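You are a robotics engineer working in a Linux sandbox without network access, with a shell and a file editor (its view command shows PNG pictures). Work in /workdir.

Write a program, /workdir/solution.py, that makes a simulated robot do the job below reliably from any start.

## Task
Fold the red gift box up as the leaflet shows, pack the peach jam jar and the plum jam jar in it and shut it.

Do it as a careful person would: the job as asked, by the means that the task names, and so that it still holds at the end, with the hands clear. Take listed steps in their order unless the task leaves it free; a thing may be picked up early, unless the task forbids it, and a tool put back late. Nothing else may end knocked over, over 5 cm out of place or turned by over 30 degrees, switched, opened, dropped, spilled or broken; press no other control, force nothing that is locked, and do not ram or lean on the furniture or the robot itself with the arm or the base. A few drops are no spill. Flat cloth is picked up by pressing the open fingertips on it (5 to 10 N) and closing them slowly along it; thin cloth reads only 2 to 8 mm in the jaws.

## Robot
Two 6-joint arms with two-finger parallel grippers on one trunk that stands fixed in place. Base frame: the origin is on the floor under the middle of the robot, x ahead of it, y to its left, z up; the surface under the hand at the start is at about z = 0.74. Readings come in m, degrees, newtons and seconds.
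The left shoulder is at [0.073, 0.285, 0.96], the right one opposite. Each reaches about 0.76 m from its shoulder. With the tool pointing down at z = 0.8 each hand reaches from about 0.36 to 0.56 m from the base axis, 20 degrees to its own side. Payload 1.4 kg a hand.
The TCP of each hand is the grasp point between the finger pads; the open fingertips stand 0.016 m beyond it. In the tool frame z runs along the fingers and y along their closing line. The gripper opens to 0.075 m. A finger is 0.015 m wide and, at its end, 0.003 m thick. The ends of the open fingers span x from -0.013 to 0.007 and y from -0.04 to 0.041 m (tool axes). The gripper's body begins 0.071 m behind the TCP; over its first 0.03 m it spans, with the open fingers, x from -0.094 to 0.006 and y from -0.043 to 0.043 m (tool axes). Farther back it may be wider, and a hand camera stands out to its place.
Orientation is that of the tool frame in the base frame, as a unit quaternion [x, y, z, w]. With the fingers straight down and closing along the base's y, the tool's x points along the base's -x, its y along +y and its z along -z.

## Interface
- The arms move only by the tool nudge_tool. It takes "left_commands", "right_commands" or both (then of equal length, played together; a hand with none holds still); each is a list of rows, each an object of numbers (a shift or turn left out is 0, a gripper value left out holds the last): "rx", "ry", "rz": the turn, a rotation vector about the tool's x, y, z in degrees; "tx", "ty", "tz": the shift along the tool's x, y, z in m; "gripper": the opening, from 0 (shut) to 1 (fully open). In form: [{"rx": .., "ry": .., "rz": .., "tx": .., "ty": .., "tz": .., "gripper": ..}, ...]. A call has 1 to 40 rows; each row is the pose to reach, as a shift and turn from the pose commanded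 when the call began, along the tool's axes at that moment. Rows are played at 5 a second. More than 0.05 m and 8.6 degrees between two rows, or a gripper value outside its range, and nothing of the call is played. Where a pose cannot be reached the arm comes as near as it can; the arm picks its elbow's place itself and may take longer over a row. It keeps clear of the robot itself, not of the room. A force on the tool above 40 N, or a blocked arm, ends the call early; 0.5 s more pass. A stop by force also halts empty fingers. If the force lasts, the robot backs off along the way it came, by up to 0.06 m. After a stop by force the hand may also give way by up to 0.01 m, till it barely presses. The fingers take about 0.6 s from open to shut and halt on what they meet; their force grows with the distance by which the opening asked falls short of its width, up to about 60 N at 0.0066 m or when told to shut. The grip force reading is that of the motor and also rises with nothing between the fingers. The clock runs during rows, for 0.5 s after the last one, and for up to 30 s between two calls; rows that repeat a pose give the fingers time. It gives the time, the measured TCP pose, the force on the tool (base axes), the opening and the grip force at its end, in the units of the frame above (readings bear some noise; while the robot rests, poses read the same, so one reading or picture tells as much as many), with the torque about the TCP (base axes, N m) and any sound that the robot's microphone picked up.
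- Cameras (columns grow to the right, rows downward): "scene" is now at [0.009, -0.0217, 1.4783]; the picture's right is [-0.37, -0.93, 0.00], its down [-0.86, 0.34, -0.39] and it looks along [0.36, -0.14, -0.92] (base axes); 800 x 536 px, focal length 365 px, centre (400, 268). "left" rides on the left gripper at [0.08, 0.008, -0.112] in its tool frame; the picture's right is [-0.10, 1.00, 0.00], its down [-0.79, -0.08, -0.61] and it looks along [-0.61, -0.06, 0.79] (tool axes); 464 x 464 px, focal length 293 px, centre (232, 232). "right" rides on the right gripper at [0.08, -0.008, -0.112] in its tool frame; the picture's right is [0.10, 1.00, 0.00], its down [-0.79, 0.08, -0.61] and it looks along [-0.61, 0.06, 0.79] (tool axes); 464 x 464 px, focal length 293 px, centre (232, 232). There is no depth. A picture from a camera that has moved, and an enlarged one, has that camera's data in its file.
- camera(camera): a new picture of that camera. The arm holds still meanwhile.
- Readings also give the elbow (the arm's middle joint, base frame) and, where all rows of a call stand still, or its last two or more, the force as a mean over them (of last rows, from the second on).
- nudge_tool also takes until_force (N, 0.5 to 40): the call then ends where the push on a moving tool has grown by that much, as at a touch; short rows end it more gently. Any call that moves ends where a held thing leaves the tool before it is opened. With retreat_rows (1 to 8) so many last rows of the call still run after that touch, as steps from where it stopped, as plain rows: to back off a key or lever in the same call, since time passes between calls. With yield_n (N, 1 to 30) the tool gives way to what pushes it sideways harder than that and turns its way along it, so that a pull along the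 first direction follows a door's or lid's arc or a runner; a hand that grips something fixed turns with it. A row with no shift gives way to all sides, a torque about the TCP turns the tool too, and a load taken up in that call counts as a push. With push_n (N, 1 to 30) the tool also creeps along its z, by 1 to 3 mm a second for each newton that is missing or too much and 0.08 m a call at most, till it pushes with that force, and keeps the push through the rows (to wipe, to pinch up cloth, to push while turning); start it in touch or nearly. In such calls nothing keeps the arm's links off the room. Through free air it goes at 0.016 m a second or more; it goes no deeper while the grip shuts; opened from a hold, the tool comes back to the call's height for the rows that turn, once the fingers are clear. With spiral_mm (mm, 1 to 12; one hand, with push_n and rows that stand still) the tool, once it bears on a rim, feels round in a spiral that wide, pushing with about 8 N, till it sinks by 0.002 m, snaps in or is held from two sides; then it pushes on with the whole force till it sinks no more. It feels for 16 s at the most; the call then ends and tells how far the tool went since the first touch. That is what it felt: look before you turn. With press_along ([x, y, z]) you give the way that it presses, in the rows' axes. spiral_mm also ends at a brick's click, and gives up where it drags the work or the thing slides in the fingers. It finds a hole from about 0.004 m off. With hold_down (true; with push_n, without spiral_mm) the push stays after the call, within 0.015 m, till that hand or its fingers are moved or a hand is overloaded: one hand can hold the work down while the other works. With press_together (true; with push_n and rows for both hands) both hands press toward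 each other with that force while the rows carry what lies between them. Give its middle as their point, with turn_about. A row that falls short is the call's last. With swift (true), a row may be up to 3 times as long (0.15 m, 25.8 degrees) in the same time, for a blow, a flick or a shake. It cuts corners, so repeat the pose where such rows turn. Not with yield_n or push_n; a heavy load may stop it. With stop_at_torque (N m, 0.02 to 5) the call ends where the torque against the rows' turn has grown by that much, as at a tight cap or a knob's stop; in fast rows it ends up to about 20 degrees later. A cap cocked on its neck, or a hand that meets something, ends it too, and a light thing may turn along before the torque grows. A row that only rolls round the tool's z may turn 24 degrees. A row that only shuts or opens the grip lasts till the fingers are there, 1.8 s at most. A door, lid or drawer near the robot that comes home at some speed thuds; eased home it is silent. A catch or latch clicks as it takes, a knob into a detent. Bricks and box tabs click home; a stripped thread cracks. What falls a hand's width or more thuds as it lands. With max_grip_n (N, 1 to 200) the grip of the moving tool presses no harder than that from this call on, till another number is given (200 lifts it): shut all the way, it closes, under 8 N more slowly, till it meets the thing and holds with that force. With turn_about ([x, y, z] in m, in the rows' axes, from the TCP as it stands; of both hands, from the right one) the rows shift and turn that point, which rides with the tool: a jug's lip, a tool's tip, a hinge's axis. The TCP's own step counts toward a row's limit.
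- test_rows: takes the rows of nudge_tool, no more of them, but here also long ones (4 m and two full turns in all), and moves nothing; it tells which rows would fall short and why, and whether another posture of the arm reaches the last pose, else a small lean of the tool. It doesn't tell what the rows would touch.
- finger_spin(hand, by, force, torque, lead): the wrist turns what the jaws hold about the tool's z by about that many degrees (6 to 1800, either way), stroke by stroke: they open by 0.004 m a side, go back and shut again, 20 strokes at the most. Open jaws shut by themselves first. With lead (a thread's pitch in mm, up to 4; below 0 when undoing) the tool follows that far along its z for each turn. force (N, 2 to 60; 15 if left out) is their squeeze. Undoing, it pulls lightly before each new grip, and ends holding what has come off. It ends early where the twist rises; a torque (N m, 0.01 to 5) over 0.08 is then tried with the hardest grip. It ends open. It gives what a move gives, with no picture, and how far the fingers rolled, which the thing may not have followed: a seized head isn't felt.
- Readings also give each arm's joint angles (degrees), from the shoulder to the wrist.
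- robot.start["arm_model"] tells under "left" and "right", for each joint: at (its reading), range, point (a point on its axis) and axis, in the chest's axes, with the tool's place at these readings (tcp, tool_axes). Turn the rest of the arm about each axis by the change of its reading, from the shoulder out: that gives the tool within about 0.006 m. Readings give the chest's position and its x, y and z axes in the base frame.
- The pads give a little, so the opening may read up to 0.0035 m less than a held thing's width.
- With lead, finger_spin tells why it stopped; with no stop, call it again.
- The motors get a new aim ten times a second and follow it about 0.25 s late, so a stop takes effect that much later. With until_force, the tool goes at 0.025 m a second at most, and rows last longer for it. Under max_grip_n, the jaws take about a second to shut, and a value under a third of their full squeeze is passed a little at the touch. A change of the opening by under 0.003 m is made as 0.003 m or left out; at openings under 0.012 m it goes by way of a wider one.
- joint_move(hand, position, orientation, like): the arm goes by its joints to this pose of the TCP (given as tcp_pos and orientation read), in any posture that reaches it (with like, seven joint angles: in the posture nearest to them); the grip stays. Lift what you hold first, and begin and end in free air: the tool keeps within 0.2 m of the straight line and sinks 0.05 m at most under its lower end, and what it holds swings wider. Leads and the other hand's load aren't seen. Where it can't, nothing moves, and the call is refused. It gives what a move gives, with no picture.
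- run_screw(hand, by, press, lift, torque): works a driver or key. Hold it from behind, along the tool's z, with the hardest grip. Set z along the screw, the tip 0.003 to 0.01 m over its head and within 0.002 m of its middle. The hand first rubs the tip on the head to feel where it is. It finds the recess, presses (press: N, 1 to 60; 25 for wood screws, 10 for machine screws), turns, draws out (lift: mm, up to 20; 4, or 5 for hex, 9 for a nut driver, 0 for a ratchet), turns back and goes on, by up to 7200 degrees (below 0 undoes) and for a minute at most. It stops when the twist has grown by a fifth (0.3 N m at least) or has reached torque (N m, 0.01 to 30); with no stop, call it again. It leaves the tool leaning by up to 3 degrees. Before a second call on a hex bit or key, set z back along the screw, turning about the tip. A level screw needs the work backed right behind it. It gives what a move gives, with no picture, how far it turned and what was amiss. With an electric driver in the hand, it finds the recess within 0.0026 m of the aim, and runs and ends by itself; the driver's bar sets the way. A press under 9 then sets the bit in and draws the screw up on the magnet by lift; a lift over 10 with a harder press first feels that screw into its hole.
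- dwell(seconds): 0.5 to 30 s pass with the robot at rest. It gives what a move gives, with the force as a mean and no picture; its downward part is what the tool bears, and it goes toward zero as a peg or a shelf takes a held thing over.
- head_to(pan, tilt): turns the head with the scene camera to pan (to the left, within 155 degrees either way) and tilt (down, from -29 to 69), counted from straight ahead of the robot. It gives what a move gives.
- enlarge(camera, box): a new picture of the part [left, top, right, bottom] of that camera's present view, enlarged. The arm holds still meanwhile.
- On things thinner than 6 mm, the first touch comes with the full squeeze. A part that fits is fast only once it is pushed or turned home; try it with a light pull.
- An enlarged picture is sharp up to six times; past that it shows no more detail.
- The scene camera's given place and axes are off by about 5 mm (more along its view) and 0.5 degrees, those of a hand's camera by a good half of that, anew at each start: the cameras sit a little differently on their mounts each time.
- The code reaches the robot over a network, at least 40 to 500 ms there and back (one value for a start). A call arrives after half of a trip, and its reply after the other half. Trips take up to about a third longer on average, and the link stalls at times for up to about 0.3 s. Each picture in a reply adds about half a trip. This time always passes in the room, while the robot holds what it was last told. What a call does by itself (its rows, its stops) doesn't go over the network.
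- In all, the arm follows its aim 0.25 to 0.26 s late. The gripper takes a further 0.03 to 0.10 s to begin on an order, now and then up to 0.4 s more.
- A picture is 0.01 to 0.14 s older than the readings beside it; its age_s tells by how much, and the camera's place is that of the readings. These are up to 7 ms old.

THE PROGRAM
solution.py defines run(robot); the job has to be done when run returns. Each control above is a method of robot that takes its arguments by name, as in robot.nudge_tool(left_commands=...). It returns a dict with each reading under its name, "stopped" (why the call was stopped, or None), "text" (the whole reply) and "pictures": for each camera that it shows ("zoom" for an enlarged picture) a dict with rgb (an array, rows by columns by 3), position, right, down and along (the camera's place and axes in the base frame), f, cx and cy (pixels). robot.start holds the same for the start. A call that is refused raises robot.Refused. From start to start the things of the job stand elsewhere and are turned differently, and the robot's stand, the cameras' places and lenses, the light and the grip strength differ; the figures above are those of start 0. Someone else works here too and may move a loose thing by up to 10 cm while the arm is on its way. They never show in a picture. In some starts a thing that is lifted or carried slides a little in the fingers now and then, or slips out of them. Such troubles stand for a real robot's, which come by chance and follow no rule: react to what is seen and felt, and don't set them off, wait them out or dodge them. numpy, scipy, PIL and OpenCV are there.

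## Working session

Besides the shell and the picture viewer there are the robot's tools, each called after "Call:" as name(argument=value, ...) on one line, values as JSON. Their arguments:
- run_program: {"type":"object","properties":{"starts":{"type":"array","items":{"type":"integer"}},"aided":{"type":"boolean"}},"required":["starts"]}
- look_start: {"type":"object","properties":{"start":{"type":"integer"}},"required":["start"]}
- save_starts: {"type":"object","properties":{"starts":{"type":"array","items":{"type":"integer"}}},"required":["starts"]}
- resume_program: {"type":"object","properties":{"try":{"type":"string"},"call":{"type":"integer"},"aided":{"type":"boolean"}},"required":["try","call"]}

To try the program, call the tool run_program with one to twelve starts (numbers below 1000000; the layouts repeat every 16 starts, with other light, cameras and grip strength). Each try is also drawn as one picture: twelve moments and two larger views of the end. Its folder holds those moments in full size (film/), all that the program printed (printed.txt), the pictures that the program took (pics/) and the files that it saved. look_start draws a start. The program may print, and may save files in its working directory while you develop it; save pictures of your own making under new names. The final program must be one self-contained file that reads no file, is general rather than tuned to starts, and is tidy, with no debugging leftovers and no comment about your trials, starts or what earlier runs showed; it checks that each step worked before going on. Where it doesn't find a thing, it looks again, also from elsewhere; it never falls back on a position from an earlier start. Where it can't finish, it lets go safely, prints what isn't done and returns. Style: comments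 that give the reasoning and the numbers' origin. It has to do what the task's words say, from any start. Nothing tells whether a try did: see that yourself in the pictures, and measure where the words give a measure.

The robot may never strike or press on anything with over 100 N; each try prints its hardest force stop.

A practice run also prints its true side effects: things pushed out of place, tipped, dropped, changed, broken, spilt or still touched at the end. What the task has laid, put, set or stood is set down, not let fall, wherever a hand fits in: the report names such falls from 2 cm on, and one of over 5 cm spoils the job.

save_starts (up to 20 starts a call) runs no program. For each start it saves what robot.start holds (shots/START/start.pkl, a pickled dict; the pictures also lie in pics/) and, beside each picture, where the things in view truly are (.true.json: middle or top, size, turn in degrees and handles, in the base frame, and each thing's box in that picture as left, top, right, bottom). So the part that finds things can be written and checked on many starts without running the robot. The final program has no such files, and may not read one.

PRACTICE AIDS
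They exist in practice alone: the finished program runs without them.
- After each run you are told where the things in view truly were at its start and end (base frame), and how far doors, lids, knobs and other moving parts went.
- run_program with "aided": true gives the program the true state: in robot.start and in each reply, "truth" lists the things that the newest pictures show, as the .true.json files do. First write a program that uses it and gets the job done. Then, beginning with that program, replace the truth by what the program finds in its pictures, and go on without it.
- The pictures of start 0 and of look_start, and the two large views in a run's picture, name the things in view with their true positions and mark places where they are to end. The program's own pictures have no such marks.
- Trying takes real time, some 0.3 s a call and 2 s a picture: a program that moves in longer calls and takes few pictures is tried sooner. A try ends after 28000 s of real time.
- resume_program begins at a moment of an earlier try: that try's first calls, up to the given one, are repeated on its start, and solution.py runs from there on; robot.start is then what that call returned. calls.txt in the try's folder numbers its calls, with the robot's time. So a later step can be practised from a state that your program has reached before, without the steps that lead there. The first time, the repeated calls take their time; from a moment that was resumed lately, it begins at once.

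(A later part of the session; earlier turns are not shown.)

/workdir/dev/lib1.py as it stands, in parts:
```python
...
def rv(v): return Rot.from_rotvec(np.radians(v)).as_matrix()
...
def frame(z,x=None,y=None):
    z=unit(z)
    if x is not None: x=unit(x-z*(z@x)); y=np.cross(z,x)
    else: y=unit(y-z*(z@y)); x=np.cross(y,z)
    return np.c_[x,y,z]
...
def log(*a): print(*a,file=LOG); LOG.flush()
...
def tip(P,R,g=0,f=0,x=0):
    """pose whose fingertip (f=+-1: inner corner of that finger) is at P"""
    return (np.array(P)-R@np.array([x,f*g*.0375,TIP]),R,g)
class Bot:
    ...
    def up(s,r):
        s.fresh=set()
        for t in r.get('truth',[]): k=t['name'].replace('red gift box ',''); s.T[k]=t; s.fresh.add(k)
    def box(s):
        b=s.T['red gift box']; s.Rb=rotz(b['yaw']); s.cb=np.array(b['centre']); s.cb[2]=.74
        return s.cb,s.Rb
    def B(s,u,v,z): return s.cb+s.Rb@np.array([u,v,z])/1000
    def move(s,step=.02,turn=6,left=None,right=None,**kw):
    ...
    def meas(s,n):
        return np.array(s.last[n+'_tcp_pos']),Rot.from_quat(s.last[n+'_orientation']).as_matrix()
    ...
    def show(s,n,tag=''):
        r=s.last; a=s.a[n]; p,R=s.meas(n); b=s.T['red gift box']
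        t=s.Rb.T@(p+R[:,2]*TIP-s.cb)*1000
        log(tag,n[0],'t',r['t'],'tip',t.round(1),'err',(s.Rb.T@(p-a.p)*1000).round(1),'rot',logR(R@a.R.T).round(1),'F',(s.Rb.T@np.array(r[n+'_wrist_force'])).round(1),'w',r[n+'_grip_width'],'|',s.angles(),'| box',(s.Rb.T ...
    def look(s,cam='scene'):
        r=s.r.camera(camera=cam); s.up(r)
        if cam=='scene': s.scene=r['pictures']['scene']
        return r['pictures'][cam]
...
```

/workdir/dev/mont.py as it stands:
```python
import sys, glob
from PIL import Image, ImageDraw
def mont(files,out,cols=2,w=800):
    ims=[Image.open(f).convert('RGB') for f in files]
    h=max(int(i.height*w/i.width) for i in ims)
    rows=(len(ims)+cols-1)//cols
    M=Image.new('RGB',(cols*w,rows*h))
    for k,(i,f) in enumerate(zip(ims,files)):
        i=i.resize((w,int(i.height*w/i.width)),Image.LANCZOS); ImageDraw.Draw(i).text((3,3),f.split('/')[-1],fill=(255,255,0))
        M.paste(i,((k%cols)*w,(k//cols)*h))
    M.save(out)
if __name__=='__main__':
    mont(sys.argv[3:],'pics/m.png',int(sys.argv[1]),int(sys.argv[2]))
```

```bash
cd /workdir; cat > dev/v.sh <<'EOF'
#!/bin/bash
# usage: v.sh cols width : log + montage of the newest run
d=$(ls -d runs/* | sort | tail -1); echo $d; cut -c1-220 $d/log.txt; tail -5 $d/printed.txt
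python3 dev/mont.py ${1:-4} ${2:-400} $(ls $d/pics/*.png | grep -v '/000_' | grep -v scene)
EOF
chmod +x dev/v.sh; dev/v.sh
```

```text
runs/005_start2
 l t 6.4 tip [36.3 23.   7.3] err [ 5.8  3.  25. ] rot [-2.1 -0.1 -0.4] F [-2.  -2.2  4.2] w 0.0 |  | box [5. 2. 1.] -94.0 0
 r t 8.2 tip [152.9 -83.   18.2] err [-0.   1.9  3.2] rot [ 0.2 -0.6 -0.1] F [0.4 0.4 0.6] w 0.0 |  | box [5. 2. 1.] -94.0 0
  TEXT ["stopped in row 11 (right hand): the force on the tool changed by as much as was asked; the commanded pose now lies on the row's line, as far along as the tool got"]
  STOP stopped in row 11 (right hand): the force on the tool changed by as much as was asked; the commanded pose now lies on the row's line, as far along as the tool got
touch r t 10.9 tip [152.5 -83.7  -0.3] err [0. 0. 0.] rot [0. 0. 0.] F [-0.1  0.2 -0.2] w 0.0 |  | box [5. 2. 2.] -94.0 0
in3 r t 11.8 tip [151.2 -84.3  -0.6] err [ 1.6 -0.5 -0.3] rot [-0.3  0.2 -0. ] F [ 0.8 -0.1 -0.1] w 0.0 |  | box [5. 2. 2.] -94.0 0
in6 r t 12.6 tip [150.5 -84.3  -0.5] err [ 3.8 -0.6 -0.2] rot [-0.7  0.1 -0. ] F [1.5 0.8 2.1] w 0.0 |  | box [5. 2. 2.] -94.0 0
in9 r t 13.3 tip [147.7 -84.9  -0.4] err [ 4.  -1.2 -0.1] rot [-0.9  0.1  0.1] F [ 0.3 -0.1 -0.9] w 0.0 |  | box [5. 2. 2.] -94.0 0
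in12 r t 14.1 tip [144.9 -85.5  -0.4] err [ 4.1 -1.7 -0.1] rot [-0.9  0.3  0.1] F [-0.1 -0.6 -0.1] w 0.0 |  | box [3. 3. 2.] -94.0 0
in15 r t 14.9 tip [141.6 -85.5  -0.1] err [ 3.8 -1.7  0.2] rot [-0.9  0.1  0.1] F [-0.2  0.6  1.4] w 0.0 |  | box [1. 4. 2.] -95.0 0
in18 r t 15.6 tip [138.8 -86.   -0.5] err [ 4.  -2.2 -0.2] rot [-0.9  0.4 -0. ] F [ 2.  -0.2  0.7] w 0.0 |  | box [-1.  5.  2.] -95.0 0
in21 r t 16.4 tip [135.3 -85.6   0.5] err [ 3.5 -1.8  0.8] rot [-0.9  0.3  0.1] F [ 1.4 -0.8  0.5] w 0.0 |  | box [-3.  6.  2.] -96.0 0
ph10 r t 17.8 tip [132.2 -86.3   5.3] err [ 1.1 -1.1 -1.6] rot [-0.7  0.6  0.1] F [-0.8  0.3 -0.2] w 0.0 |  | box [-6.  6.  2.] -96.0 0
ph20 r t 18.9 tip [128.9 -85.8  12.5] err [-0.2 -0.7 -1.3] rot [-0.4  0.4 -0.1] F [-0.9 -0.3  0.4] w 0.0 |  | box [-6.  6.  2.] -96.0 0
ph30 r t 20.2 tip [126.6 -86.6  19.6] err [ 0.6 -1.5 -0.8] rot [-0.4  0.5 -0.3] F [-0.2  1.1  0.1] w 0.0 |  | box [-6.  6.  2.] -96.0 0
ph40 r t 21.4 tip [122.9 -86.1  25.2] err [ 0.9 -0.9 -1.2] rot [-0.7  0.6  0. ] F [ 0.5  1.4 -0.7] w 0.0 |  | box [-6.  6.  2.] -96.0 0
ph50 r t 22.5 tip [117.4 -86.5  30.2] err [ 0.6 -1.3 -1.2] rot [-0.6  0.5 -0.1] F [-0.9  0.4 -0.4] w 0.0 |  | box [-6.  6.  2.] -96.0 0
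ph60 r t 23.8 tip [111.8 -87.6  34. ] err [ 0.9 -2.5 -1.6] rot [-0.5  0.4 -0. ] F [-0.1 -1.2  0.6] w 0.0 |  | box [-6.  6.  2.] -96.0 0
ph70 r t 25.0 tip [105.5 -86.   38. ] err [ 1.3 -0.9 -0.6] rot [-0.3  0.2 -0.1] F [0.2 0.3 0.3] w 0.0 |  | box [-6.  6.  2.] -96.0 0
ph80 r t 26.1 tip [ 97.8 -86.2  39.5] err [ 0.5 -1.2 -1.1] rot [-0.3 -0.  -0.1] F [-1.   0.1  0.2] w 0.0 |  | box [-6.  6.  2.] -96.0 0
ph90 r t 27.3 tip [ 91.3 -85.1  40.4] err [ 1.2 -0.1 -0.8] rot [-0.5  0.3 -0.1] F [ 0.3  0.1 -0.4] w 0.0 |  | box [-6.  6.  2.] -96.0 0
ph100 r t 28.6 tip [ 84.4 -85.8  40.3] err [ 1.5 -0.7 -0.2] rot [-0.3  0.2  0.2] F [-0.1 -0.2 -0.7] w 0.0 |  | box [-6.  6.  2.] -96.0 0
ph110 r t 29.9 tip [ 76.  -87.7  37.3] err [ 0.1 -2.6 -1.3] rot [-0.4  0.1  0.3] F [-0.1 -1.6  0.3] w 0.0 |  | box [-6.  6.  2.] -96.0 0
ph120 r t 31.1 tip [ 70.9 -86.6  34.2] err [ 1.5 -1.5 -1.4] rot [-0.6  0.2  0.3] F [-0.5 -0.2  0.6] w 0.0 |  | box [-6.  6.  2.] -96.0 0
ph130 r t 32.5 tip [ 64.9 -86.2  31.1] err [ 1.6 -1.2 -0.4] rot [-0.3  0.   0.1] F [ 0.6  0.1 -0.1] w 0.0 |  | box [-6.  6.  2.] -96.0 0
back r t 34.6 tip [160.1 -86.9  89. ] err [ 0.1 -1.9 -1. ] rot [-0.   0.2  0. ] F [-0.4 -0.7  0.6] w 0.0 |  | box [-6.  6.  2.] -96.0 0
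dwell r t 45.2 tip [160.2 -86.6  89.2] err [ 0.2 -1.6 -0.8] rot [-0.   0.2  0. ] F [-0.6 -1.  -0.4] w 0.0 |  | box [-6.  6.  2.] -96.0 0
dwell r t 55.8 tip [160.2 -86.4  89.2] err [ 0.2 -1.4 -0.8] rot [-0.   0.2  0. ] F [-0.6 -0.8  1. ] w 0.0 |  | box [-6.  6.  2.] -96.0 0
dwell r t 66.3 tip [160.5 -86.   89.3] err [ 0.5 -0.9 -0.7] rot [-0.1  0.2  0. ] F [-0.7  1.2 -0.3] w 0.0 |  | box [-6.  6.  2.] -96.0 0
```

View /workdir/pics/m.png

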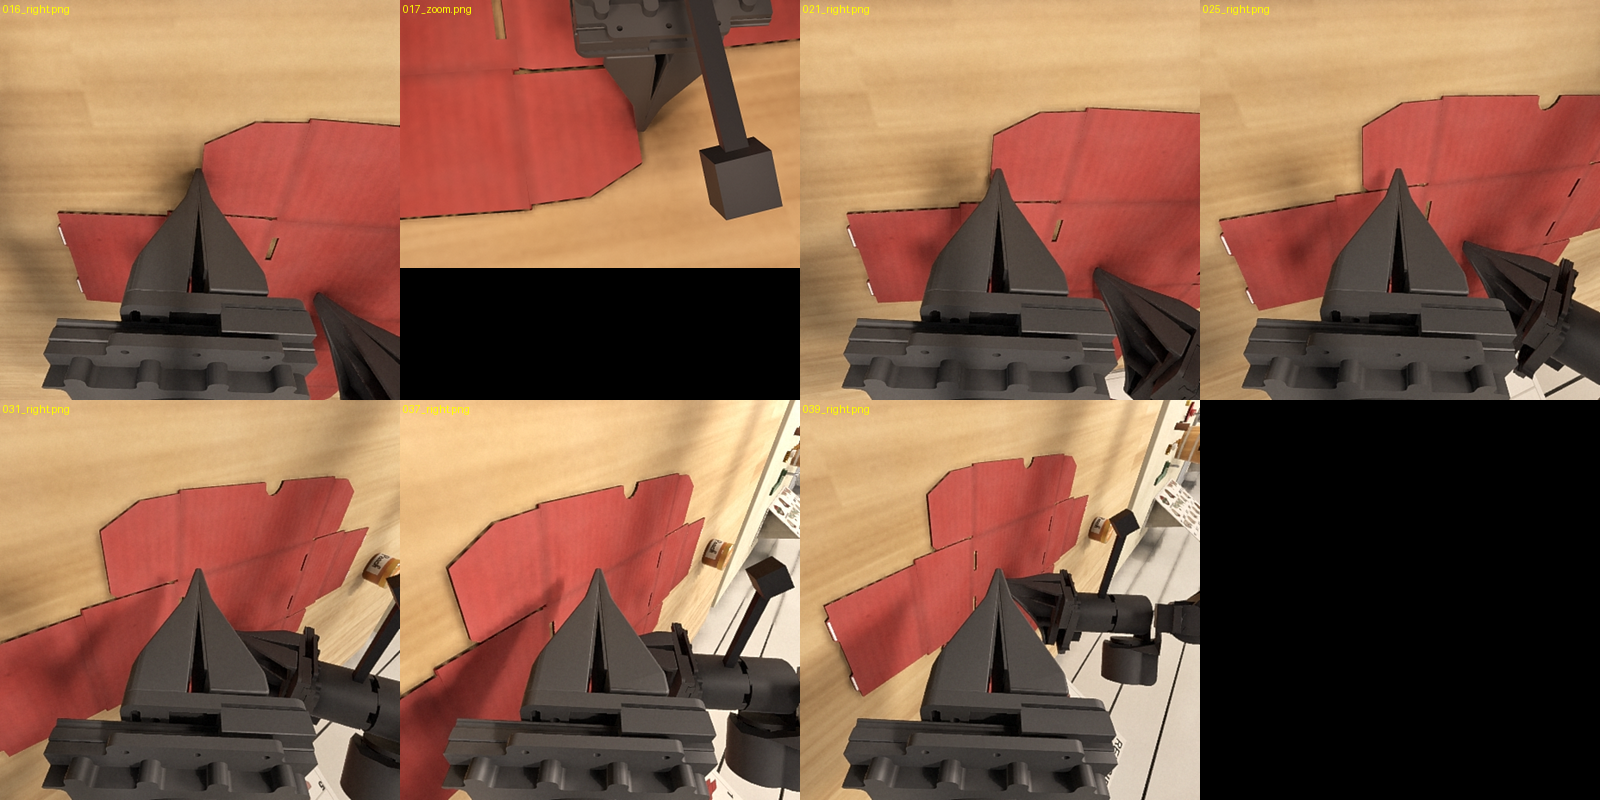

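```bash
cd /workdir; cat > dev/e3.py <<'EOF'
def run(robot):
    b=Bot(robot); b.box(); U,V=b.Rb[:,0],b.Rb[:,1]
    robot.head_to(pan=-10,tilt=60); b.look()
    RL=rv(V*-20)@frame(-UP,x=-V)
    b.move(left=[tip(b.B(-10,-85,150),RL),tip(b.B(-10,-85,15),RL)],step=.04)
    RR=frame(-UP,x=-V)
    b.move(right=[tip(b.B(151,-85,150),RR),tip(b.B(151,-85,15),RR)],step=.04); b.show('right')
    b.move(right=[tip(b.B(151,-85,-15),RR)],step=.002,until_force=2); b.show('right','touch')
    b.move(left=[tip(b.B(-10,-85,-25),RL)]); b.show('left')
    a=b.a['right']; p0=a.p.copy()
    for k in range(3,22,3):
        b.move(right=[(p0-U*k/1000,RR,0)]); b.show('right',f'in{k}')
    b.look('right'); b.show('left')
    z0=(p0[2]+-TIP-.74)*1000; u0=(b.Rb.T@(a.p-b.cb))[0]*1000
    r=u0-90
    for ph in range(10,131,10):
        c,s=np.cos(np.radians(ph)),np.sin(np.radians(ph))
        R=rv(V*ph*.4)@RR
        b.move(right=[tip(b.B(90+r*c,-85,z0+r*s),R)],step=.003); b.show('right',f'ph{ph}')
        if ph in (20,50,90,130): b.look('right')
    b.move(right=[tip(b.B(100,-85,90),R),tip(b.B(160,-85,90),R)]); b.show('right',f'back')
    b.look('right')
    for i in range(3):
        r=robot.dwell(seconds=10); b.last=r; b.up(r); b.show('right','dwell')
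EOF
cat dev/lib1.py dev/e3.py > solution.py
```

```text
(no output)
```

Call:
run_program(starts=[2], aided=true)

```text
start 2: the program ran to its end; ended at 65 s after 36 calls; force stops 0; side effects: jam box front is still touched; picture: runs/006_start2/film.png
truly, at the start (base frame, m): red gift box middle [0.408, -0.059, 0.741], turned -94.0 degrees; peach jam jar middle [0.488, 0.273, 0.761], turned -65.0 degrees; red gift box inside top [0.412, -0.059, 0.743], turned -94.0 degrees; plum jam jar middle [0.243, -0.339, 0.761], turned -74.0 degrees; red gift box right front ear middle [0.312, -0.168, 0.741], turned to -0.0 degrees (shut 90.0, open 0.0); red gift box right wall top middle [0.397, -0.223, 0.741], turned to 0.0 degrees (shut 90.0, open 0.0); red gift box right inner wall middle [0.395, -0.26, 0.741], turned to 0.0 degrees (shut 90.0, open 0.0); red gift box right outer wall middle [0.4, -0.186, 0.741], turned to -0.0 degrees (shut 90.0, open 0.0); red gift box right back ear middle [0.489, -0.179, 0.741], turned to 0.0 degrees (shut 90.0, open 0.0); red gift box front wall middle [0.318, -0.053, 0.741], turned to 0.0 degrees (shut 90.0, open 0.0); red gift box back wall middle [0.498, -0.064, 0.741], turned to -0.0 degrees (shut 90.0, open 0.0); red gift box right lid wing middle [0.58, -0.177, 0.741], turned to 0.0 degrees (shut 90.0, open 0.0); red gift box left front ear middle [0.326, 0.062, 0.741], turned to -0.0 degrees (shut 90.0, open 0.0); red gift box lid middle [0.587, -0.07, 0.741], turned to -0.0 degrees (shut 90.0, open 0.0); red gift box left outer wall middle [0.416, 0.069, 0.741], turned to -0.0 degrees (shut 90.0, open 0.0); red gift box left back ear middle [0.504, 0.051, 0.741], turned to 0.0 degrees (shut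 90.0, open 0.0)
truly, at the end (base frame, m): red gift box middle [0.408, -0.06, 0.742], turned -94.0 degrees; peach jam jar middle [0.488, 0.273, 0.761], turned -65.0 degrees; red gift box inside top [0.412, -0.06, 0.743], turned -94.0 degrees; plum jam jar middle [0.243, -0.339, 0.761], turned -74.0 degrees; red gift box front wall middle [0.318, -0.054, 0.741], turned to -0.0 degrees (shut 90.0, open 0.0); red gift box left front ear middle [0.326, 0.061, 0.742], turned to 0.0 degrees (shut 90.0, open 0.0); red gift box right front ear middle [0.312, -0.169, 0.742], turned to 0.1 degrees (shut 90.0, open 0.0); red gift box right wall top middle [0.398, -0.224, 0.742], turned to -0.0 degrees (shut 90.0, open 0.0); red gift box right inner wall middle [0.396, -0.261, 0.742], turned to -0.0 degrees (shut 90.0, open 0.0); red gift box right outer wall middle [0.4, -0.187, 0.742], turned to 0.0 degrees (shut 90.0, open 0.0); red gift box left outer wall middle [0.416, 0.067, 0.742], turned to 0.0 degrees (shut 90.0, open 0.0); red gift box left wall top middle [0.418, 0.105, 0.742], turned to -0.0 degrees (shut 90.0, open 0.0); red gift box back wall middle [0.499, -0.065, 0.742], turned to -0.0 degrees (shut 90.0, open 0.0); red gift box left back ear middle [0.504, 0.05, 0.742], turned to 0.0 degrees (shut 90.0, open 0.0); red gift box left inner wall middle [0.42, 0.141, 0.742], turned to -0.0 degrees (shut 90.0, open 0.0); red gift box right back ear middle [0.49, -0.18, 0.742], turned to 0.0 degrees (shut 90.0, open 0.0)
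truly, parts that move: red gift box right front ear turns from 90 (shut) to 0 (open) degrees: -0 at the start, -0 to 11 on the way, 0.1 at the end; red gift box right wall top turns from 90 (shut) to 0 (open) degrees: 0 at the start, 0 to 0 on the way, -0 at the end; red gift box right inner wall turns from 90 (shut) to 0 (open) degrees: 0 at the start, 0 to 0 on the way, -0 at the end; red gift box right outer wall turns from 90 (shut) to 0 (open) degrees: -0 at the start, -0 to -0 on the way, 0 at the end; red gift box right back ear turns from 90 (shut) to 0 (open) degrees: 0 at the start, 0 to 0 on the way, 0 at the end; red gift box front wall turns from 90 (shut) to 0 (open) degrees: 0 at the start, 0 to 0 on the way, -0 at the end; red gift box back wall turns from 90 (shut) to 0 (open) degrees: -0 at the start, -0 to -0 on the way, -0 at the end; red gift box right lid wing turns from 90 (shut) to 0 (open) degrees: 0 at the start, 0 to 0 on the way, 0 at the end
```

```bash
cd /workdir; dev/v.sh 3 400
```

```text
runs/006_start2
 r t 7.0 tip [151.  -83.3  15.5] err [0.1 1.6 0.5] rot [ 0.1 -0.3 -0.1] F [ 1.2 -1.2  0.6] w 0.0 |  | box [0. 0. 1.] -94.0 0
  TEXT ["stopped in row 11 (right hand): the force on the tool changed by as much as was asked; the commanded pose now lies on the row's line, as far along as the tool got"]
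  STOP stopped in row 11 (right hand): the force on the tool changed by as much as was asked; the commanded pose now lies on the row's line, as far along as the tool got
touch r t 9.8 tip [151.  -84.7  -0.2] err [0. 0. 0.] rot [0. 0. 0.] F [ 0.5  0.2 -0.2] w 0.0 |  | box [0. 0. 1.] -94.0 0
 l t 11.0 tip [ -5.6 -83.    5.4] err [ 4.   2.1 30.3] rot [-1.3  0.3 -0.1] F [-3.9 -0.9 11.9] w 0.0 |  | box [0. 0. 2.] -94.0 0
in3 r t 11.8 tip [149.1 -85.1  -0.6] err [ 1.1 -0.4 -0.4] rot [0.  0.1 0.2] F [ 0.1 -0.3 -0.1] w 0.0 |  | box [0. 0. 2.] -94.0 0
in6 r t 12.6 tip [147.2 -85.2  -0.7] err [ 2.1 -0.6 -0.5] rot [-0.2  0.   0.3] F [-0.5 -0.7 -0.2] w 0.0 |  | box [0. 0. 2.] -94.0 0
in9 r t 13.3 tip [144.3 -84.6  -0.5] err [ 2.3  0.  -0.3] rot [-0.2 -0.1  0.4] F [ 0.6 -0.5 -0.1] w 0.0 |  | box [0. 0. 2.] -94.0 0
in12 r t 14.1 tip [143.  -85.2  -0.5] err [ 3.9 -0.6 -0.3] rot [-0.3 -0.1  0.3] F [ 2.2 -1.9  1.2] w 0.0 |  | box [0. 0. 2.] -94.0 0
in15 r t 14.9 tip [142.8 -85.4  -0.3] err [ 6.5 -0.8 -0.1] rot [-1.  -0.1  0.4] F [1.7 0.  0.2] w 0.0 |  | box [0. 0. 2.] -94.0 0
in18 r t 15.6 tip [142.6 -85.3  -0.2] err [ 9.1 -0.7  0. ] rot [-1.7 -0.1  0.6] F [2.6 1.1 0.5] w 0.0 |  | box [0. 0. 2.] -94.0 0
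in21 r t 16.4 tip [142.3 -85.4  -0.2] err [11.7 -0.7  0. ] rot [-2.3  0.1  0.6] F [ 2.9 -0.5  0.2] w 0.0 |  | box [0. 0. 2.] -94.0 0
 l t 16.4 tip [ -5.6 -83.    5.5] err [ 4.   2.1 30.4] rot [-1.4  0.4 -0. ] F [-4.9 -1.1 12.4] w 0.0 |  | box [0. 0. 2.] -94.0 0
ph10 r t 17.7 tip [142.5 -85.    3.4] err [12.2 -0.1 -3.3] rot [-3.2  0.1  0.6] F [1.5 0.8 0.1] w 0.0 | rfe=4 | box [0. 0. 2.] -94.0 0
ph20 r t 18.8 tip [141.2 -84.6   9.3] err [12.7  0.3 -4. ] rot [-3.5 -0.1  0.4] F [2.  1.6 0.4] w 0.0 | rfe=11 | box [0. 0. 2.] -94.0 0
ph30 r t 20.1 tip [129.4 -84.5  17.6] err [ 4.6  0.5 -2.1] rot [-0.9  0.   0.7] F [-0.1  0.8 -0.5] w 0.0 |  | box [0. 0. 2.] -94.0 0
ph40 r t 21.4 tip [121.2 -85.2  24.1] err [ 0.5 -0.1 -1.4] rot [-0.3  0.2  0.3] F [-0.   0.4  0.5] w 0.0 |  | box [0. 0. 2.] -94.0 0
ph50 r t 22.3 tip [115.9 -85.7  29.1] err [ 0.2 -0.6 -1.4] rot [-0.   0.2  0.2] F [-0.5  0.6 -0.1] w 0.0 |  | box [0. 0. 2.] -94.0 0
ph60 r t 23.4 tip [110.3 -86.   33.2] err [ 0.2 -0.9 -1.1] rot [-0.3  0.3  0.2] F [-1.  -0.3 -0.3] w 0.0 |  | box [0. 0. 2.] -94.0 0
ph70 r t 24.4 tip [104.5 -85.6  36.1] err [ 0.8 -0.6 -1.2] rot [-0.4  0.2  0. ] F [0.1 0.5 0.1] w 0.0 |  | box [0. 0. 2.] -94.0 0
ph80 r t 25.4 tip [ 97.3 -86.1  38.8] err [ 0.3 -1.  -0.3] rot [-0.2 -0.   0.3] F [-1.  -1.1  0.5] w 0.0 |  | box [0. 0. 2.] -94.0 0
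ph90 r t 26.5 tip [ 90.8 -84.3  39.3] err [ 0.8  0.7 -0.5] rot [-0.  -0.4  0.3] F [ 0.4  0.3 -0.2] w 0.0 |  | box [0. 0. 2.] -94.0 0
ph100 r t 27.8 tip [ 83.6 -85.5  38.9] err [ 0.5 -0.6 -0.2] rot [-0.4 -0.4  0.3] F [0.7 1.  1.1] w 0.0 |  | box [0. 0. 2.] -94.0 0
ph110 r t 29.0 tip [ 76.2 -85.1  37.1] err [-0.2 -0.  -0.3] rot [-0.2 -0.1  0.4] F [-0.7 -1.   1.7] w 0.0 |  | box [0. 0. 2.] -94.0 0
ph120 r t 30.2 tip [ 70.9 -86.   33.6] err [ 0.8 -0.9 -0.7] rot [-0.3  0.   0.4] F [0.  0.9 0.4] w 0.0 |  | box [1. 0. 2.] -94.0 0
ph130 r t 31.4 tip [ 64.7 -84.7  30.8] err [0.4 0.3 0.4] rot [-0.3 -0.1  0.1] F [-0.1 -0.7  1. ] w 0.0 |  | box [1. 0. 2.] -94.0 0
back r t 33.5 tip [159.6 -86.5  89.4] err [-0.4 -1.4 -0.7] rot [0.1 0.2 0.2] F [-1.4 -0.6 -0.2] w 0.0 |  | box [1. 0. 2.] -94.0 0
dwell r t 44.1 tip [159.6 -86.1  89.5] err [-0.4 -1.1 -0.6] rot [0.1 0.1 0.1] F [-0.6 -1.  -0.5] w 0.0 |  | box [1. 0. 2.] -94.0 0
dwell r t 54.7 tip [159.7 -86.   89.5] err [-0.3 -1.  -0.6] rot [0.1 0.2 0. ] F [ 0.8 -0.1  0.3] w 0.0 |  | box [1. 0. 2.] -94.0 0
dwell r t 65.2 tip [159.6 -85.7  89.4] err [-0.4 -0.7 -0.7] rot [0.1 0.2 0. ] F [0.3 0.1 0.5] w 0.0 |  | box [1. 0. 2.] -94.0 0
```

View /workdir/pics/m.png

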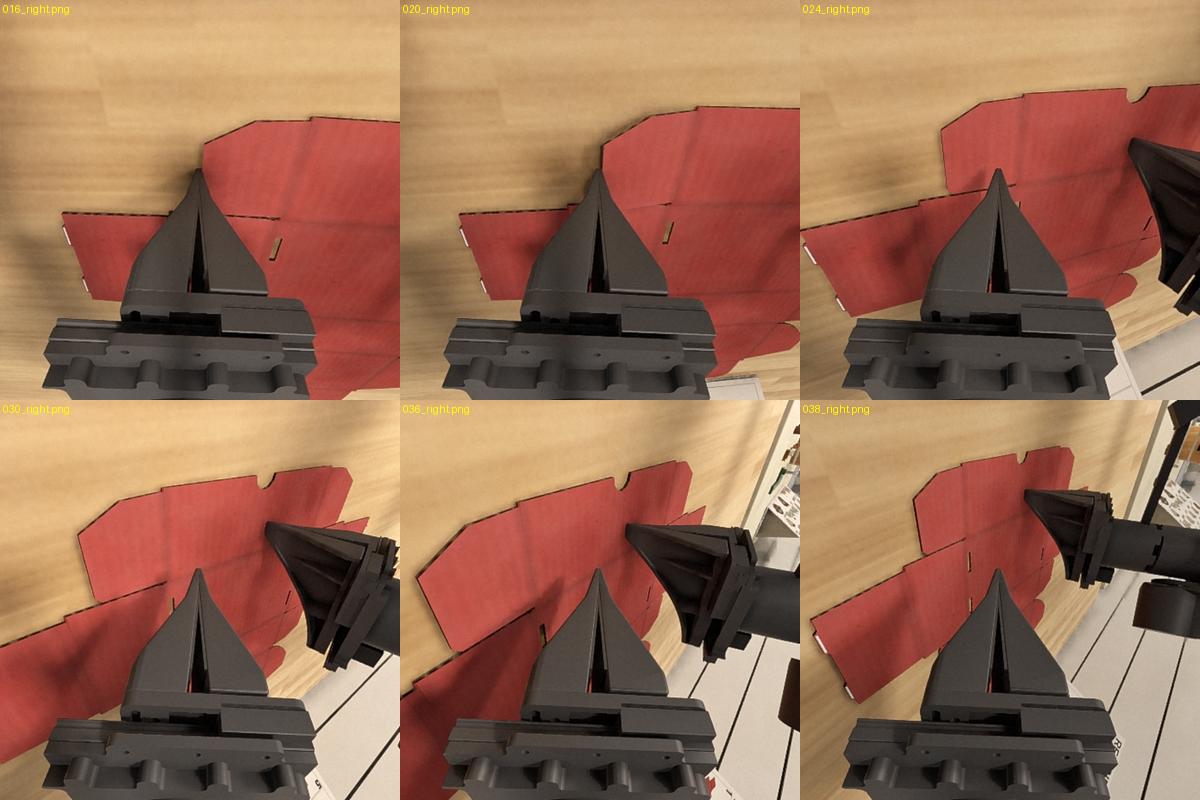

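```bash
cd /workdir; cat > dev/e4.py <<'EOF'
def run(robot):
    b=Bot(robot); b.box(); U,V=b.Rb[:,0],b.Rb[:,1]
    robot.head_to(pan=-10,tilt=60); b.look()
    RL=rv(V*-25)@frame(-UP,x=-V)
    b.move(left=[tip(b.B(-30,-85,150),RL),tip(b.B(-30,-85,15),RL)],step=.04)
    b.move(left=[tip(b.B(-30,-85,-30),RL)]); b.show('left')
    a=b.a['right']
    R00=frame(-UP,x=-V); fo=1 if R00[:,1]@U>0 else -1
    b.move(right=[tip(b.B(155,-85,120),R00)],step=.04)
    variants=[('closed0',0,0,0,0,20),('closed-10',0,-10,0,0,20),('closed10',0,10,0,0,20),('pad10',.5,10,0,1,20),('pad25',.3,25,0,1,20),('pad45',.5,45,0,1,20),('pad65',1,62,0,1,20),('closed0r',0,0,-.5,0,20),('closed0 30',0,0,0,0,32)]
    for name,g,a0,rate,pad,dl in variants:
        log('==',name)
        R=rv(V*a0)@R00; f=fo*pad
        off=0 if pad else 3
        def P(u,z,R=R): return tip(b.B(u+off,-85,z),R,g,f)
        b.move(right=[P(150,40),P(148,8)]); 
        zprev=None
        for z in np.arange(4,-12,-2):
            b.move(right=[P(148,z)]); zm=b.meas('right')[0][2]*1000
            if zprev is not None and zprev-zm<.7 and z<=0: break
            zprev=zm
        zc=z+3; b.show('right',f'down {z}')
        b.move(right=[P(148,zc),P(135,zc)],step=.002); b.show('right','at edge')
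        b.move(right=[P(135,zc-6),P(142-dl,zc-3)],step=.003); b.show('right','pressed')
        if pad: b.look('right')
        r=52-dl
        for ph in (15,30,45):
            w=[]
            for p in np.linspace(ph-15,ph,4)[1:]:
                c,s=np.cos(np.radians(p)),np.sin(np.radians(p))
                w.append(P(90+52*c-dl*c,zc+3+52*s-dl*s*.4,rv(V*(a0+rate*p))@R00))
            b.move(right=w); b.show('right',f'ph{ph}')
            if b.T['right front ear']['now']<5: break
        b.move(right=[P(165,45)]); b.show('right','off')
        if b.T['right front ear']['now']>3:
            b.move(right=[P(165,60),tip(b.B(120,-85,70),R00),tip(b.B(130,-85,-5),R00),tip(b.B(130,-85,50),R00)]); b.show('right','flattened')
EOF
cat dev/lib1.py dev/e4.py > solution.py
```

```text
(no output)
```

Call:
run_program(starts=[2], aided=true)

```text
start 2: the program ran to its end; ended at 166 s after 120 calls; force stops 0; side effects: jam box front is still touched; picture: runs/007_start2/film.png
truly, at the start (base frame, m): red gift box middle [0.408, -0.059, 0.741], turned -94.0 degrees; peach jam jar middle [0.488, 0.273, 0.761], turned -65.0 degrees; red gift box inside top [0.412, -0.059, 0.743], turned -94.0 degrees; plum jam jar middle [0.243, -0.339, 0.761], turned -74.0 degrees; red gift box right front ear middle [0.312, -0.168, 0.741], turned to -0.0 degrees (shut 90.0, open 0.0); red gift box right wall top middle [0.397, -0.223, 0.741], turned to 0.0 degrees (shut 90.0, open 0.0); red gift box right inner wall middle [0.395, -0.26, 0.741], turned to 0.0 degrees (shut 90.0, open 0.0); red gift box right outer wall middle [0.4, -0.186, 0.741], turned to -0.0 degrees (shut 90.0, open 0.0); red gift box right back ear middle [0.489, -0.179, 0.741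], turned to 0.0 degrees (shut 90.0, open 0.0); red gift box front wall middle [0.318, -0.053, 0.741], turned to 0.0 degrees (shut 90.0, open 0.0); red gift box back wall middle [0.498, -0.064, 0.741], turned to -0.0 degrees (shut 90.0, open 0.0); red gift box right lid wing middle [0.58, -0.177, 0.741], turned to 0.0 degrees (shut 90.0, open 0.0); red gift box left front ear middle [0.326, 0.062, 0.741], turned to -0.0 degrees (shut 90.0, open 0.0); red gift box lid middle [0.587, -0.07, 0.741], turned to -0.0 degrees (shut 90.0, open 0.0); red gift box left outer wall middle [0.416, 0.069, 0.741], turned to -0.0 degrees (shut 90.0, open 0.0); red gift box left back ear middle [0.504, 0.051, 0.741], turned to 0.0 degrees (shut 90.0, open 0.0)
truly, at the end (base frame, m): red gift box middle [0.41, -0.067, 0.742], turned -93.0 degrees; peach jam jar middle [0.488, 0.273, 0.761], turned -65.0 degrees; red gift box inside top [0.414, -0.068, 0.743], turned -93.0 degrees; plum jam jar middle [0.243, -0.339, 0.761], turned -74.0 degrees; red gift box front wall middle [0.32, -0.062, 0.741], turned to 0.0 degrees (shut 90.0, open 0.0); red gift box right front ear middle [0.315, -0.177, 0.745], turned to 8.6 degrees (shut 90.0, open 0.0); red gift box left front ear middle [0.329, 0.053, 0.742], turned to 0.0 degrees (shut 90.0, open 0.0); red gift box right outer wall middle [0.403, -0.195, 0.742], turned to 0.0 degrees (shut 90.0, open 0.0); red gift box right wall top middle [0.4, -0.232, 0.742], turned to -0.0 degrees (shut 90.0, open 0.0); red gift box left outer wall middle [0.418, 0.06, 0.742], turned to 0.0 degrees (shut 90.0, open 0.0); red gift box right inner wall middle [0.398, -0.269, 0.742], turned to 0.0 degrees (shut 90.0, open 0.0); red gift box left wall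 top middle [0.42, 0.097, 0.742], turned to -0.0 degrees (shut 90.0, open 0.0); red gift box back wall middle [0.501, -0.073, 0.742], turned to -0.0 degrees (shut 90.0, open 0.0); red gift box left inner wall middle [0.423, 0.134, 0.742], turned to -0.0 degrees (shut 90.0, open 0.0); red gift box left back ear middle [0.506, 0.042, 0.742], turned to 0.0 degrees (shut 90.0, open 0.0); red gift box right back ear middle [0.492, -0.188, 0.742], turned to 0.0 degrees (shut 90.0, open 0.0)
truly, parts that move: red gift box right front ear turns from 90 (shut) to 0 (open) degrees: -0 at the start, -0 to 49.1 on the way, 8.6 at the end; red gift box right wall top turns from 90 (shut) to 0 (open) degrees: 0 at the start, 0 to 0 on the way, -0 at the end; red gift box right inner wall turns from 90 (shut) to 0 (open) degrees: 0 at the start, 0 to 0 on the way, 0 at the end; red gift box right outer wall turns from 90 (shut) to 0 (open) degrees: -0 at the start, -0 to -0 on the way, 0 at the end; red gift box right back ear turns from 90 (shut) to 0 (open) degrees: 0 at the start, 0 to 0 on the way, 0 at the end; red gift box front wall turns from 90 (shut) to 0 (open) degrees: 0 at the start, 0 to 0 on the way, 0 at the end; red gift box back wall turns from 90 (shut) to 0 (open) degrees: -0 at the start, -0 to -0 on the way, -0 at the end; red gift box right lid wing turns from 90 (shut) to 0 (open) degrees: 0 at the start, 0 to 0 on the way, 0 at the end
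```

```bash
cd /workdir; dev/v.sh 4 400 | sed 's/rot \[[^]]*\]//; s/ w 0[.0-9]*//'
```

```text
runs/007_start2
 l t 6.2 tip [-21.3 -81.3   4.9] err [ 7.8  3.9 34.5]  F [-5.3 -1.2 13.7] |  | box [5. 2. 2.] -93.0 0
== closed0
down -4 r t 13.3 tip [150.8 -84.   -0.8] err [-0.2  0.9  3.2]  F [ 0.2 -0.8  2.6] |  | box [6. 2. 2.] -93.0 0
at edge r t 15.7 tip [147.9 -84.5  -0.5] err [9.4 0.5 0.5]  F [2.7 0.2 1.3] |  | box [6. 2. 2.] -93.0 0
pressed r t 17.9 tip [147.1 -84.4  -0.9] err [20.8  0.6  3.1]  F [4.7 0.1 3.6] |  | box [6. 2. 2.] -93.0 0
ph15 r t 19.0 tip [146.  -84.6  10.2] err [20.7  0.4 -3.3]  F [ 3.7 -0.1 -0.4] | rfe=11 | box [6. 2. 2.] -93.0 0
ph30 r t 20.2 tip [142.4 -84.6  21.1] err [20.3  0.3 -3. ]  F [ 4.2  0.8 -0.1] | rfe=23 | box [6. 2. 2.] -93.0 0
ph45 r t 21.4 tip [121.4 -88.4  31.8] err [ 5.3 -3.2 -1.3]  F [0.4 0.2 0.4] | rfe=10 | box [6. 2. 2.] -93.0 0
off r t 22.6 tip [169.5 -83.7  44.5] err [ 1.4  1.3 -0.5]  F [-1.3  1.2 -0.9] | rfe=10 | box [6. 2. 2.] -93.0 0
flattened r t 25.3 tip [132.  -86.   49.1] err [ 1.8 -0.9 -0.9]  F [-0.2 -0.3 -1.3] | rfe=8 | box [6. 2. 2.] -93.0 0
== closed-10
down -4 r t 30.5 tip [152.2 -83.8  -0.3] err [1.2 1.1 3.7]  F [0.3 0.6 3. ] | rfe=7 | box [6. 2. 2.] -93.0 0
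at edge r t 32.9 tip [150.6 -84.7   1.1] err [12.   0.3  1.9]  F [2.2 0.1 1.2] | rfe=8 | box [6. 2. 2.] -93.0 0
pressed r t 35.1 tip [150.  -84.6   0. ] err [23.6  0.4  3.7]  F [5.2 0.3 1.8] | rfe=7 | box [6. 2. 2.] -93.0 0
ph15 r t 36.3 tip [146.7 -84.6  13.4] err [21.5  0.3 -0.2]  F [ 4.   1.8 -0.4] | rfe=22 | box [6. 2. 2.] -93.0 0
ph30 r t 37.4 tip [141.8 -84.7  23.2] err [19.8  0.2 -1.1]  F [ 3.5  1.3 -0.1] | rfe=34 | box [6. 2. 2.] -93.0 0
ph45 r t 38.6 tip [133.4 -84.7  33.5] err [16.6  0.2  0.1]  F [2.5 0.6 0.9] | rfe=48 | box [6. 2. 2.] -93.0 0
off r t 39.8 tip [169.6 -85.2  43.6] err [ 1.3 -0.3 -1.5]  F [-0.1 -0.2 -1.3] | rfe=20 | box [6. 2. 2.] -93.0 0
flattened r t 42.5 tip [130.8 -86.   47. ] err [ 0.7 -0.9 -3. ]  F [-0.3 -0.8  0.2] | rfe=12 | box [6. 2. 2.] -93.0 0
== closed10
down -4 r t 47.8 tip [151.3 -83.8  -0.8] err [0.2 1.1 3.2]  F [0.5 0.  2.7] | rfe=12 | box [6. 2. 2.] -93.0 0
at edge r t 50.1 tip [148.3 -84.4  -0.9] err [9.8 0.6 0.1]  F [ 3.1 -1.3  1.8] | rfe=11 | box [7. 2. 2.] -93.0 0
pressed r t 52.3 tip [147.6 -84.5  -0.8] err [21.3  0.6  3.3]  F [ 7.1 -0.7  6.1] | rfe=11 | box [6. 2. 2.] -93.0 0
ph15 r t 53.5 tip [145.4 -84.2   9.6] err [20.1  0.7 -3.6]  F [4.6 2.2 1.3] | rfe=22 | box [6. 2. 2.] -93.0 0
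ph30 r t 54.6 tip [140.3 -84.3  19.4] err [18.3  0.6 -4.5]  F [2.9 0.9 1.4] | rfe=35 | box [7. 2. 2.] -93.0 0
ph45 r t 55.8 tip [132.7 -84.5  28.6] err [15.9  0.5 -4.4]  F [3.4 0.6 1.7] | rfe=48 | box [7. 2. 2.] -93.0 0
off r t 57.0 tip [169.  -83.2  43.7] err [ 0.9  1.9 -1.3]  F [-0.4 -0.1 -0.7] | rfe=20 | box [7. 2. 2.] -93.0 0
flattened r t 59.7 tip [129.9 -85.9  48.9] err [-0.1 -0.8 -1.1]  F [ 0.   1.1 -0.3] | rfe=11 | box [7. 2. 2.] -93.0 0
== pad10
down -4 r t 65.0 tip [129.3 -84.3   2.5] err [-0.3  0.7  3.3]  F [ 0.2 -0.8  3.2] | rfe=11 | box [7. 2. 2.] -93.0 0
at edge r t 67.3 tip [125.9 -84.8   2.5] err [8.8 0.2 0.3]  F [ 3.5 -1.2  1.5] | rfe=11 | box [7. 2. 2.] -93.0 0
pressed r t 69.5 tip [124.9 -84.8   2.7] err [20.2  0.2  3.6]  F [6.6 1.3 6.1] | rfe=12 | box [7. 2. 2.] -93.0 0
ph15 r t 70.8 tip [122.3 -84.8  12.2] err [18.6  0.2 -4.3]  F [3.  2.  0.2] | rfe=22 | box [7. 2. 2.] -93.0 0
ph30 r t 71.9 tip [117.1 -84.7  22.8] err [16.7  0.3 -4.3]  F [ 3.   0.9 -0.3] | rfe=35 | box [7. 2. 2.] -93.0 0
ph45 r t 73.1 tip [108.8 -84.7  32.3] err [13.6  0.3 -3.9]  F [2.6 0.2 0.2] | rfe=49 | box [7. 2. 2.] -93.0 0
off r t 74.2 tip [145.9 -83.7  48.1] err [-0.7  1.4 -0.1]  F [ 0.3  1.3 -1.1] | rfe=22 | box [7. 2. 2.] -93.0 0
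flattened r t 76.8 tip [129.3 -86.1  49.2] err [-0.8 -1.  -0.8]  F [-0.4  0.3 -1.2] | rfe=13 | box [7. 2. 2.] -93.0 0
== pad25
down -2 r t 81.9 tip [137.7 -83.9   6.2] err [-0.2  1.1  3.4]  F [1.3 0.1 2.4] |  | box [7. 2. 2.] -93.0 0
at edge r t 84.2 tip [135.6 -84.2   6. ] err [10.4  0.8  0.4]  F [4.7 0.4 5. ] |  | box [7. 2. 2.] -93.0 0
pressed r t 86.4 tip [134.  -83.6   5.7] err [21.   1.4  3.4]  F [ 9.6 -0.4  9.6] |  | box [7. 2. 2.] -93.0 0
ph15 r t 87.7 tip [113.4 -86.7  17.5] err [ 2.5 -1.5 -2.5]  F [ 0.5 -1.1 -0.2] | rfe=9 | box [7. 2. 2.] -93.0 0
ph30 r t 88.9 tip [110.  -85.   27.3] err [ 2.2  0.  -3.4]  F [ 1.   0.5 -0.4] | rfe=9 | box [7. 2. 2.] -93.0 0
ph45 r t 90.0 tip [105.1 -85.5  37. ] err [ 2.4 -0.4 -2.8]  F [-0.5  0.5 -1.2] | rfe=9 | box [7. 2. 2.] -93.0 0
off r t 91.2 tip [154.7 -85.4  48.8] err [-0.2 -0.4 -1. ]  F [0.4 0.1 0.8] | rfe=9 | box [7. 2. 2.] -93.0 0
flattened r t 94.4 tip [130.  -86.7  48.8] err [-0.  -1.5 -1.2]  F [ 0.4 -0.8 -0.4] | rfe=9 | box [7. 2. 2.] -93.0 0
== pad45
down -4 r t 100.8 tip [136.1 -83.9  12.6] err [1.3 1.1 3.4]  F [1.4 0.3 2.7] |  | box [7. 2. 2.] -93.0 0
at edge r t 103.2 tip [134.2 -83.5  12.4] err [12.1  1.4  0.4]  F [10.4  0.7  8.5] |  | box [7. 2. 2.] -93.0 0
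pressed r t 105.3 tip [132.1 -82.9  11.6] err [22.5  1.9  3.1]  F [17.4  0.4 14.9] |  | box [7. 2. 2.] -93.0 0
ph15 r t 106.6 tip [131.7 -82.8  13.1] err [ 22.7   2.1 -12.4]  F [9.9 0.7 0.9] |  | box [7. 2. 2.] -93.0 0
off r t 107.8 tip [152.8 -86.8  55.1] err [ 0.9 -1.7 -3. ]  F [ 0.2 -0.1 -1. ] | rfe=9 | box [7. 2. 2.] -93.0 0
flattened r t 111.5 tip [129.3 -87.4  47.9] err [-0.7 -2.3 -2.1]  F [ 1.1  0.3 -0.2] | rfe=9 | box [7. 2. 2.] -93.0 0
== pad65
down -2 r t 117.8 tip [129.  -84.2  34.5] err [-1.4  0.8  3.4]  F [ 0.  -0.2  2. ] |  | box [8. 3. 2.] -93.0 0
at edge r t 120.2 tip [118.9 -83.7  35.1] err [1.5 1.3 1. ]  F [1.2 0.8 0.2] |  | box [8. 3. 2.] -93.0 0
pressed r t 122.3 tip [104.6 -83.   35.2] err [0.3 1.9 4. ]  F [1. 1. 2.] |  | box [8. 3. 2.] -93.0 0
ph15 r t 123.6 tip [102.1 -84.1  49.4] err [-1.1  0.9  0.8]  F [-0.6  0.7 -1.7] | rfe=9 | box [8. 3. 2.] -93.0 0
ph30 r t 124.8 tip [ 99.2 -84.   60.3] err [-0.8  1.   1.1]  F [ 0.4  0.6 -0.8] | rfe=9 | box [8. 3. 2.] -93.0 0
ph45 r t 125.9 tip [ 94.  -85.4  68.8] err [-0.9 -0.4  0.5]  F [ 1.   0.4 -0.7] | rfe=9 | box [8. 3. 2.] -93.0 0
off r t 127.1 tip [146.6 -85.5  79.5] err [-0.8 -0.5  1.4]  F [-1.1  0.1  0.4] | rfe=9 | box [8. 3. 2.] -93.0 0
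flattened r t 131.5 tip [130.2 -86.1  48.1] err [ 0.2 -1.  -1.9]  F [-0.2  0.1 -1. ] | rfe=9 | box [8. 3. 2.] -93.0 0
== closed0r
down -2 r t 136.0 tip [150.7 -83.8   1.8] err [-0.3  1.1  3.8]  F [0.9 0.4 2. ] |  | box [8. 3. 2.] -93.0 0
at edge r t 138.4 tip [140.1 -85.    3.1] err [ 2.1 -0.   2.1]  F [ 0.9 -0.5  0.7] | rfe=1 | box [8. 3. 2.] -93.0 0
pressed r t 140.6 tip [132.1 -86.1   2.5] err [ 6.7 -1.1  4.5]  F [ 1.1 -0.   2. ] |  | box [8. 3. 2.] -93.0 0
ph15 r t 141.7 tip [124.8 -84.8  16.8] err [1.  0.3 1.4]  F [ 0.1  0.4 -0.4] | rfe=9 | box [8. 3. 2.] -93.0 0
ph30 r t 142.9 tip [120.7 -84.3  26.6] err [-0.   0.6  0.6]  F [ 0.6 -1.4  0.2] | rfe=9 | box [8. 3. 2.] -93.0 0
ph45 r t 144.1 tip [115.7 -84.1  36. ] err [0.1 0.9 0.9]  F [ 0.3 -0.2  0.1] | rfe=9 | box [8. 3. 2.] -93.0 0
off r t 145.4 tip [166.3 -83.8  45. ] err [-1.8  1.2  0. ]  F [-1.5  0.8  0.4] | rfe=9 | box [8. 3. 2.] -93.0 0
flattened r t 148.2 tip [130.1 -85.9  48.4] err [ 0.  -0.8 -1.6]  F [ 0.2  0.5 -1.3] | rfe=9 | box [8. 3. 2.] -93.0 0
== closed0 30
down -2 r t 152.8 tip [150.5 -83.    2.1] err [-0.5  1.9  4.1]  F [-0.3  1.   2.7] |  | box [8. 3. 2.] -93.0 0
at edge r t 155.2 tip [139.7 -85.    2.6] err [1.7 0.  1.6]  F [ 0.3 -0.9  1.4] |  | box [8. 3. 2.] -93.0 0
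pressed r t 158.1 tip [124.3 -86.9   2.3] err [10.7 -1.8  4.3]  F [ 2.1 -1.2  2.9] |  | box [8. 3. 2.] -93.0 0
ph15 r t 159.3 tip [115.2 -85.1  11.6] err [ 2.7 -0.1 -2.5]  F [-0.2 -0.6 -0.3] | rfe=9 | box [8. 3. 2.] -93.0 0
ph30 r t 160.5 tip [113.  -85.1  21.7] err [ 2.5 -0.  -1.9]  F [ 0.3  0.3 -0.8] | rfe=9 | box [8. 3. 2.] -93.0 0
ph45 r t 161.7 tip [110.5 -84.   29.8] err [ 3.2  1.  -1.9]  F [-0.2  0.3 -0.9] | rfe=9 | box [8. 3. 2.] -93.0 0
off r t 163.0 tip [168.1 -83.7  42.4] err [-0.1  1.3 -2.6]  F [-0.5  0.5  0. ] | rfe=9 | box [8. 3. 2.] -93.0 0
flattened r t 165.8 tip [130.9 -85.5  48.7] err [ 0.8 -0.5 -1.3]  F [-0.8  1.3 -0.3] | rfe=9 | box [8. 3. 2.] -93.0 0
```

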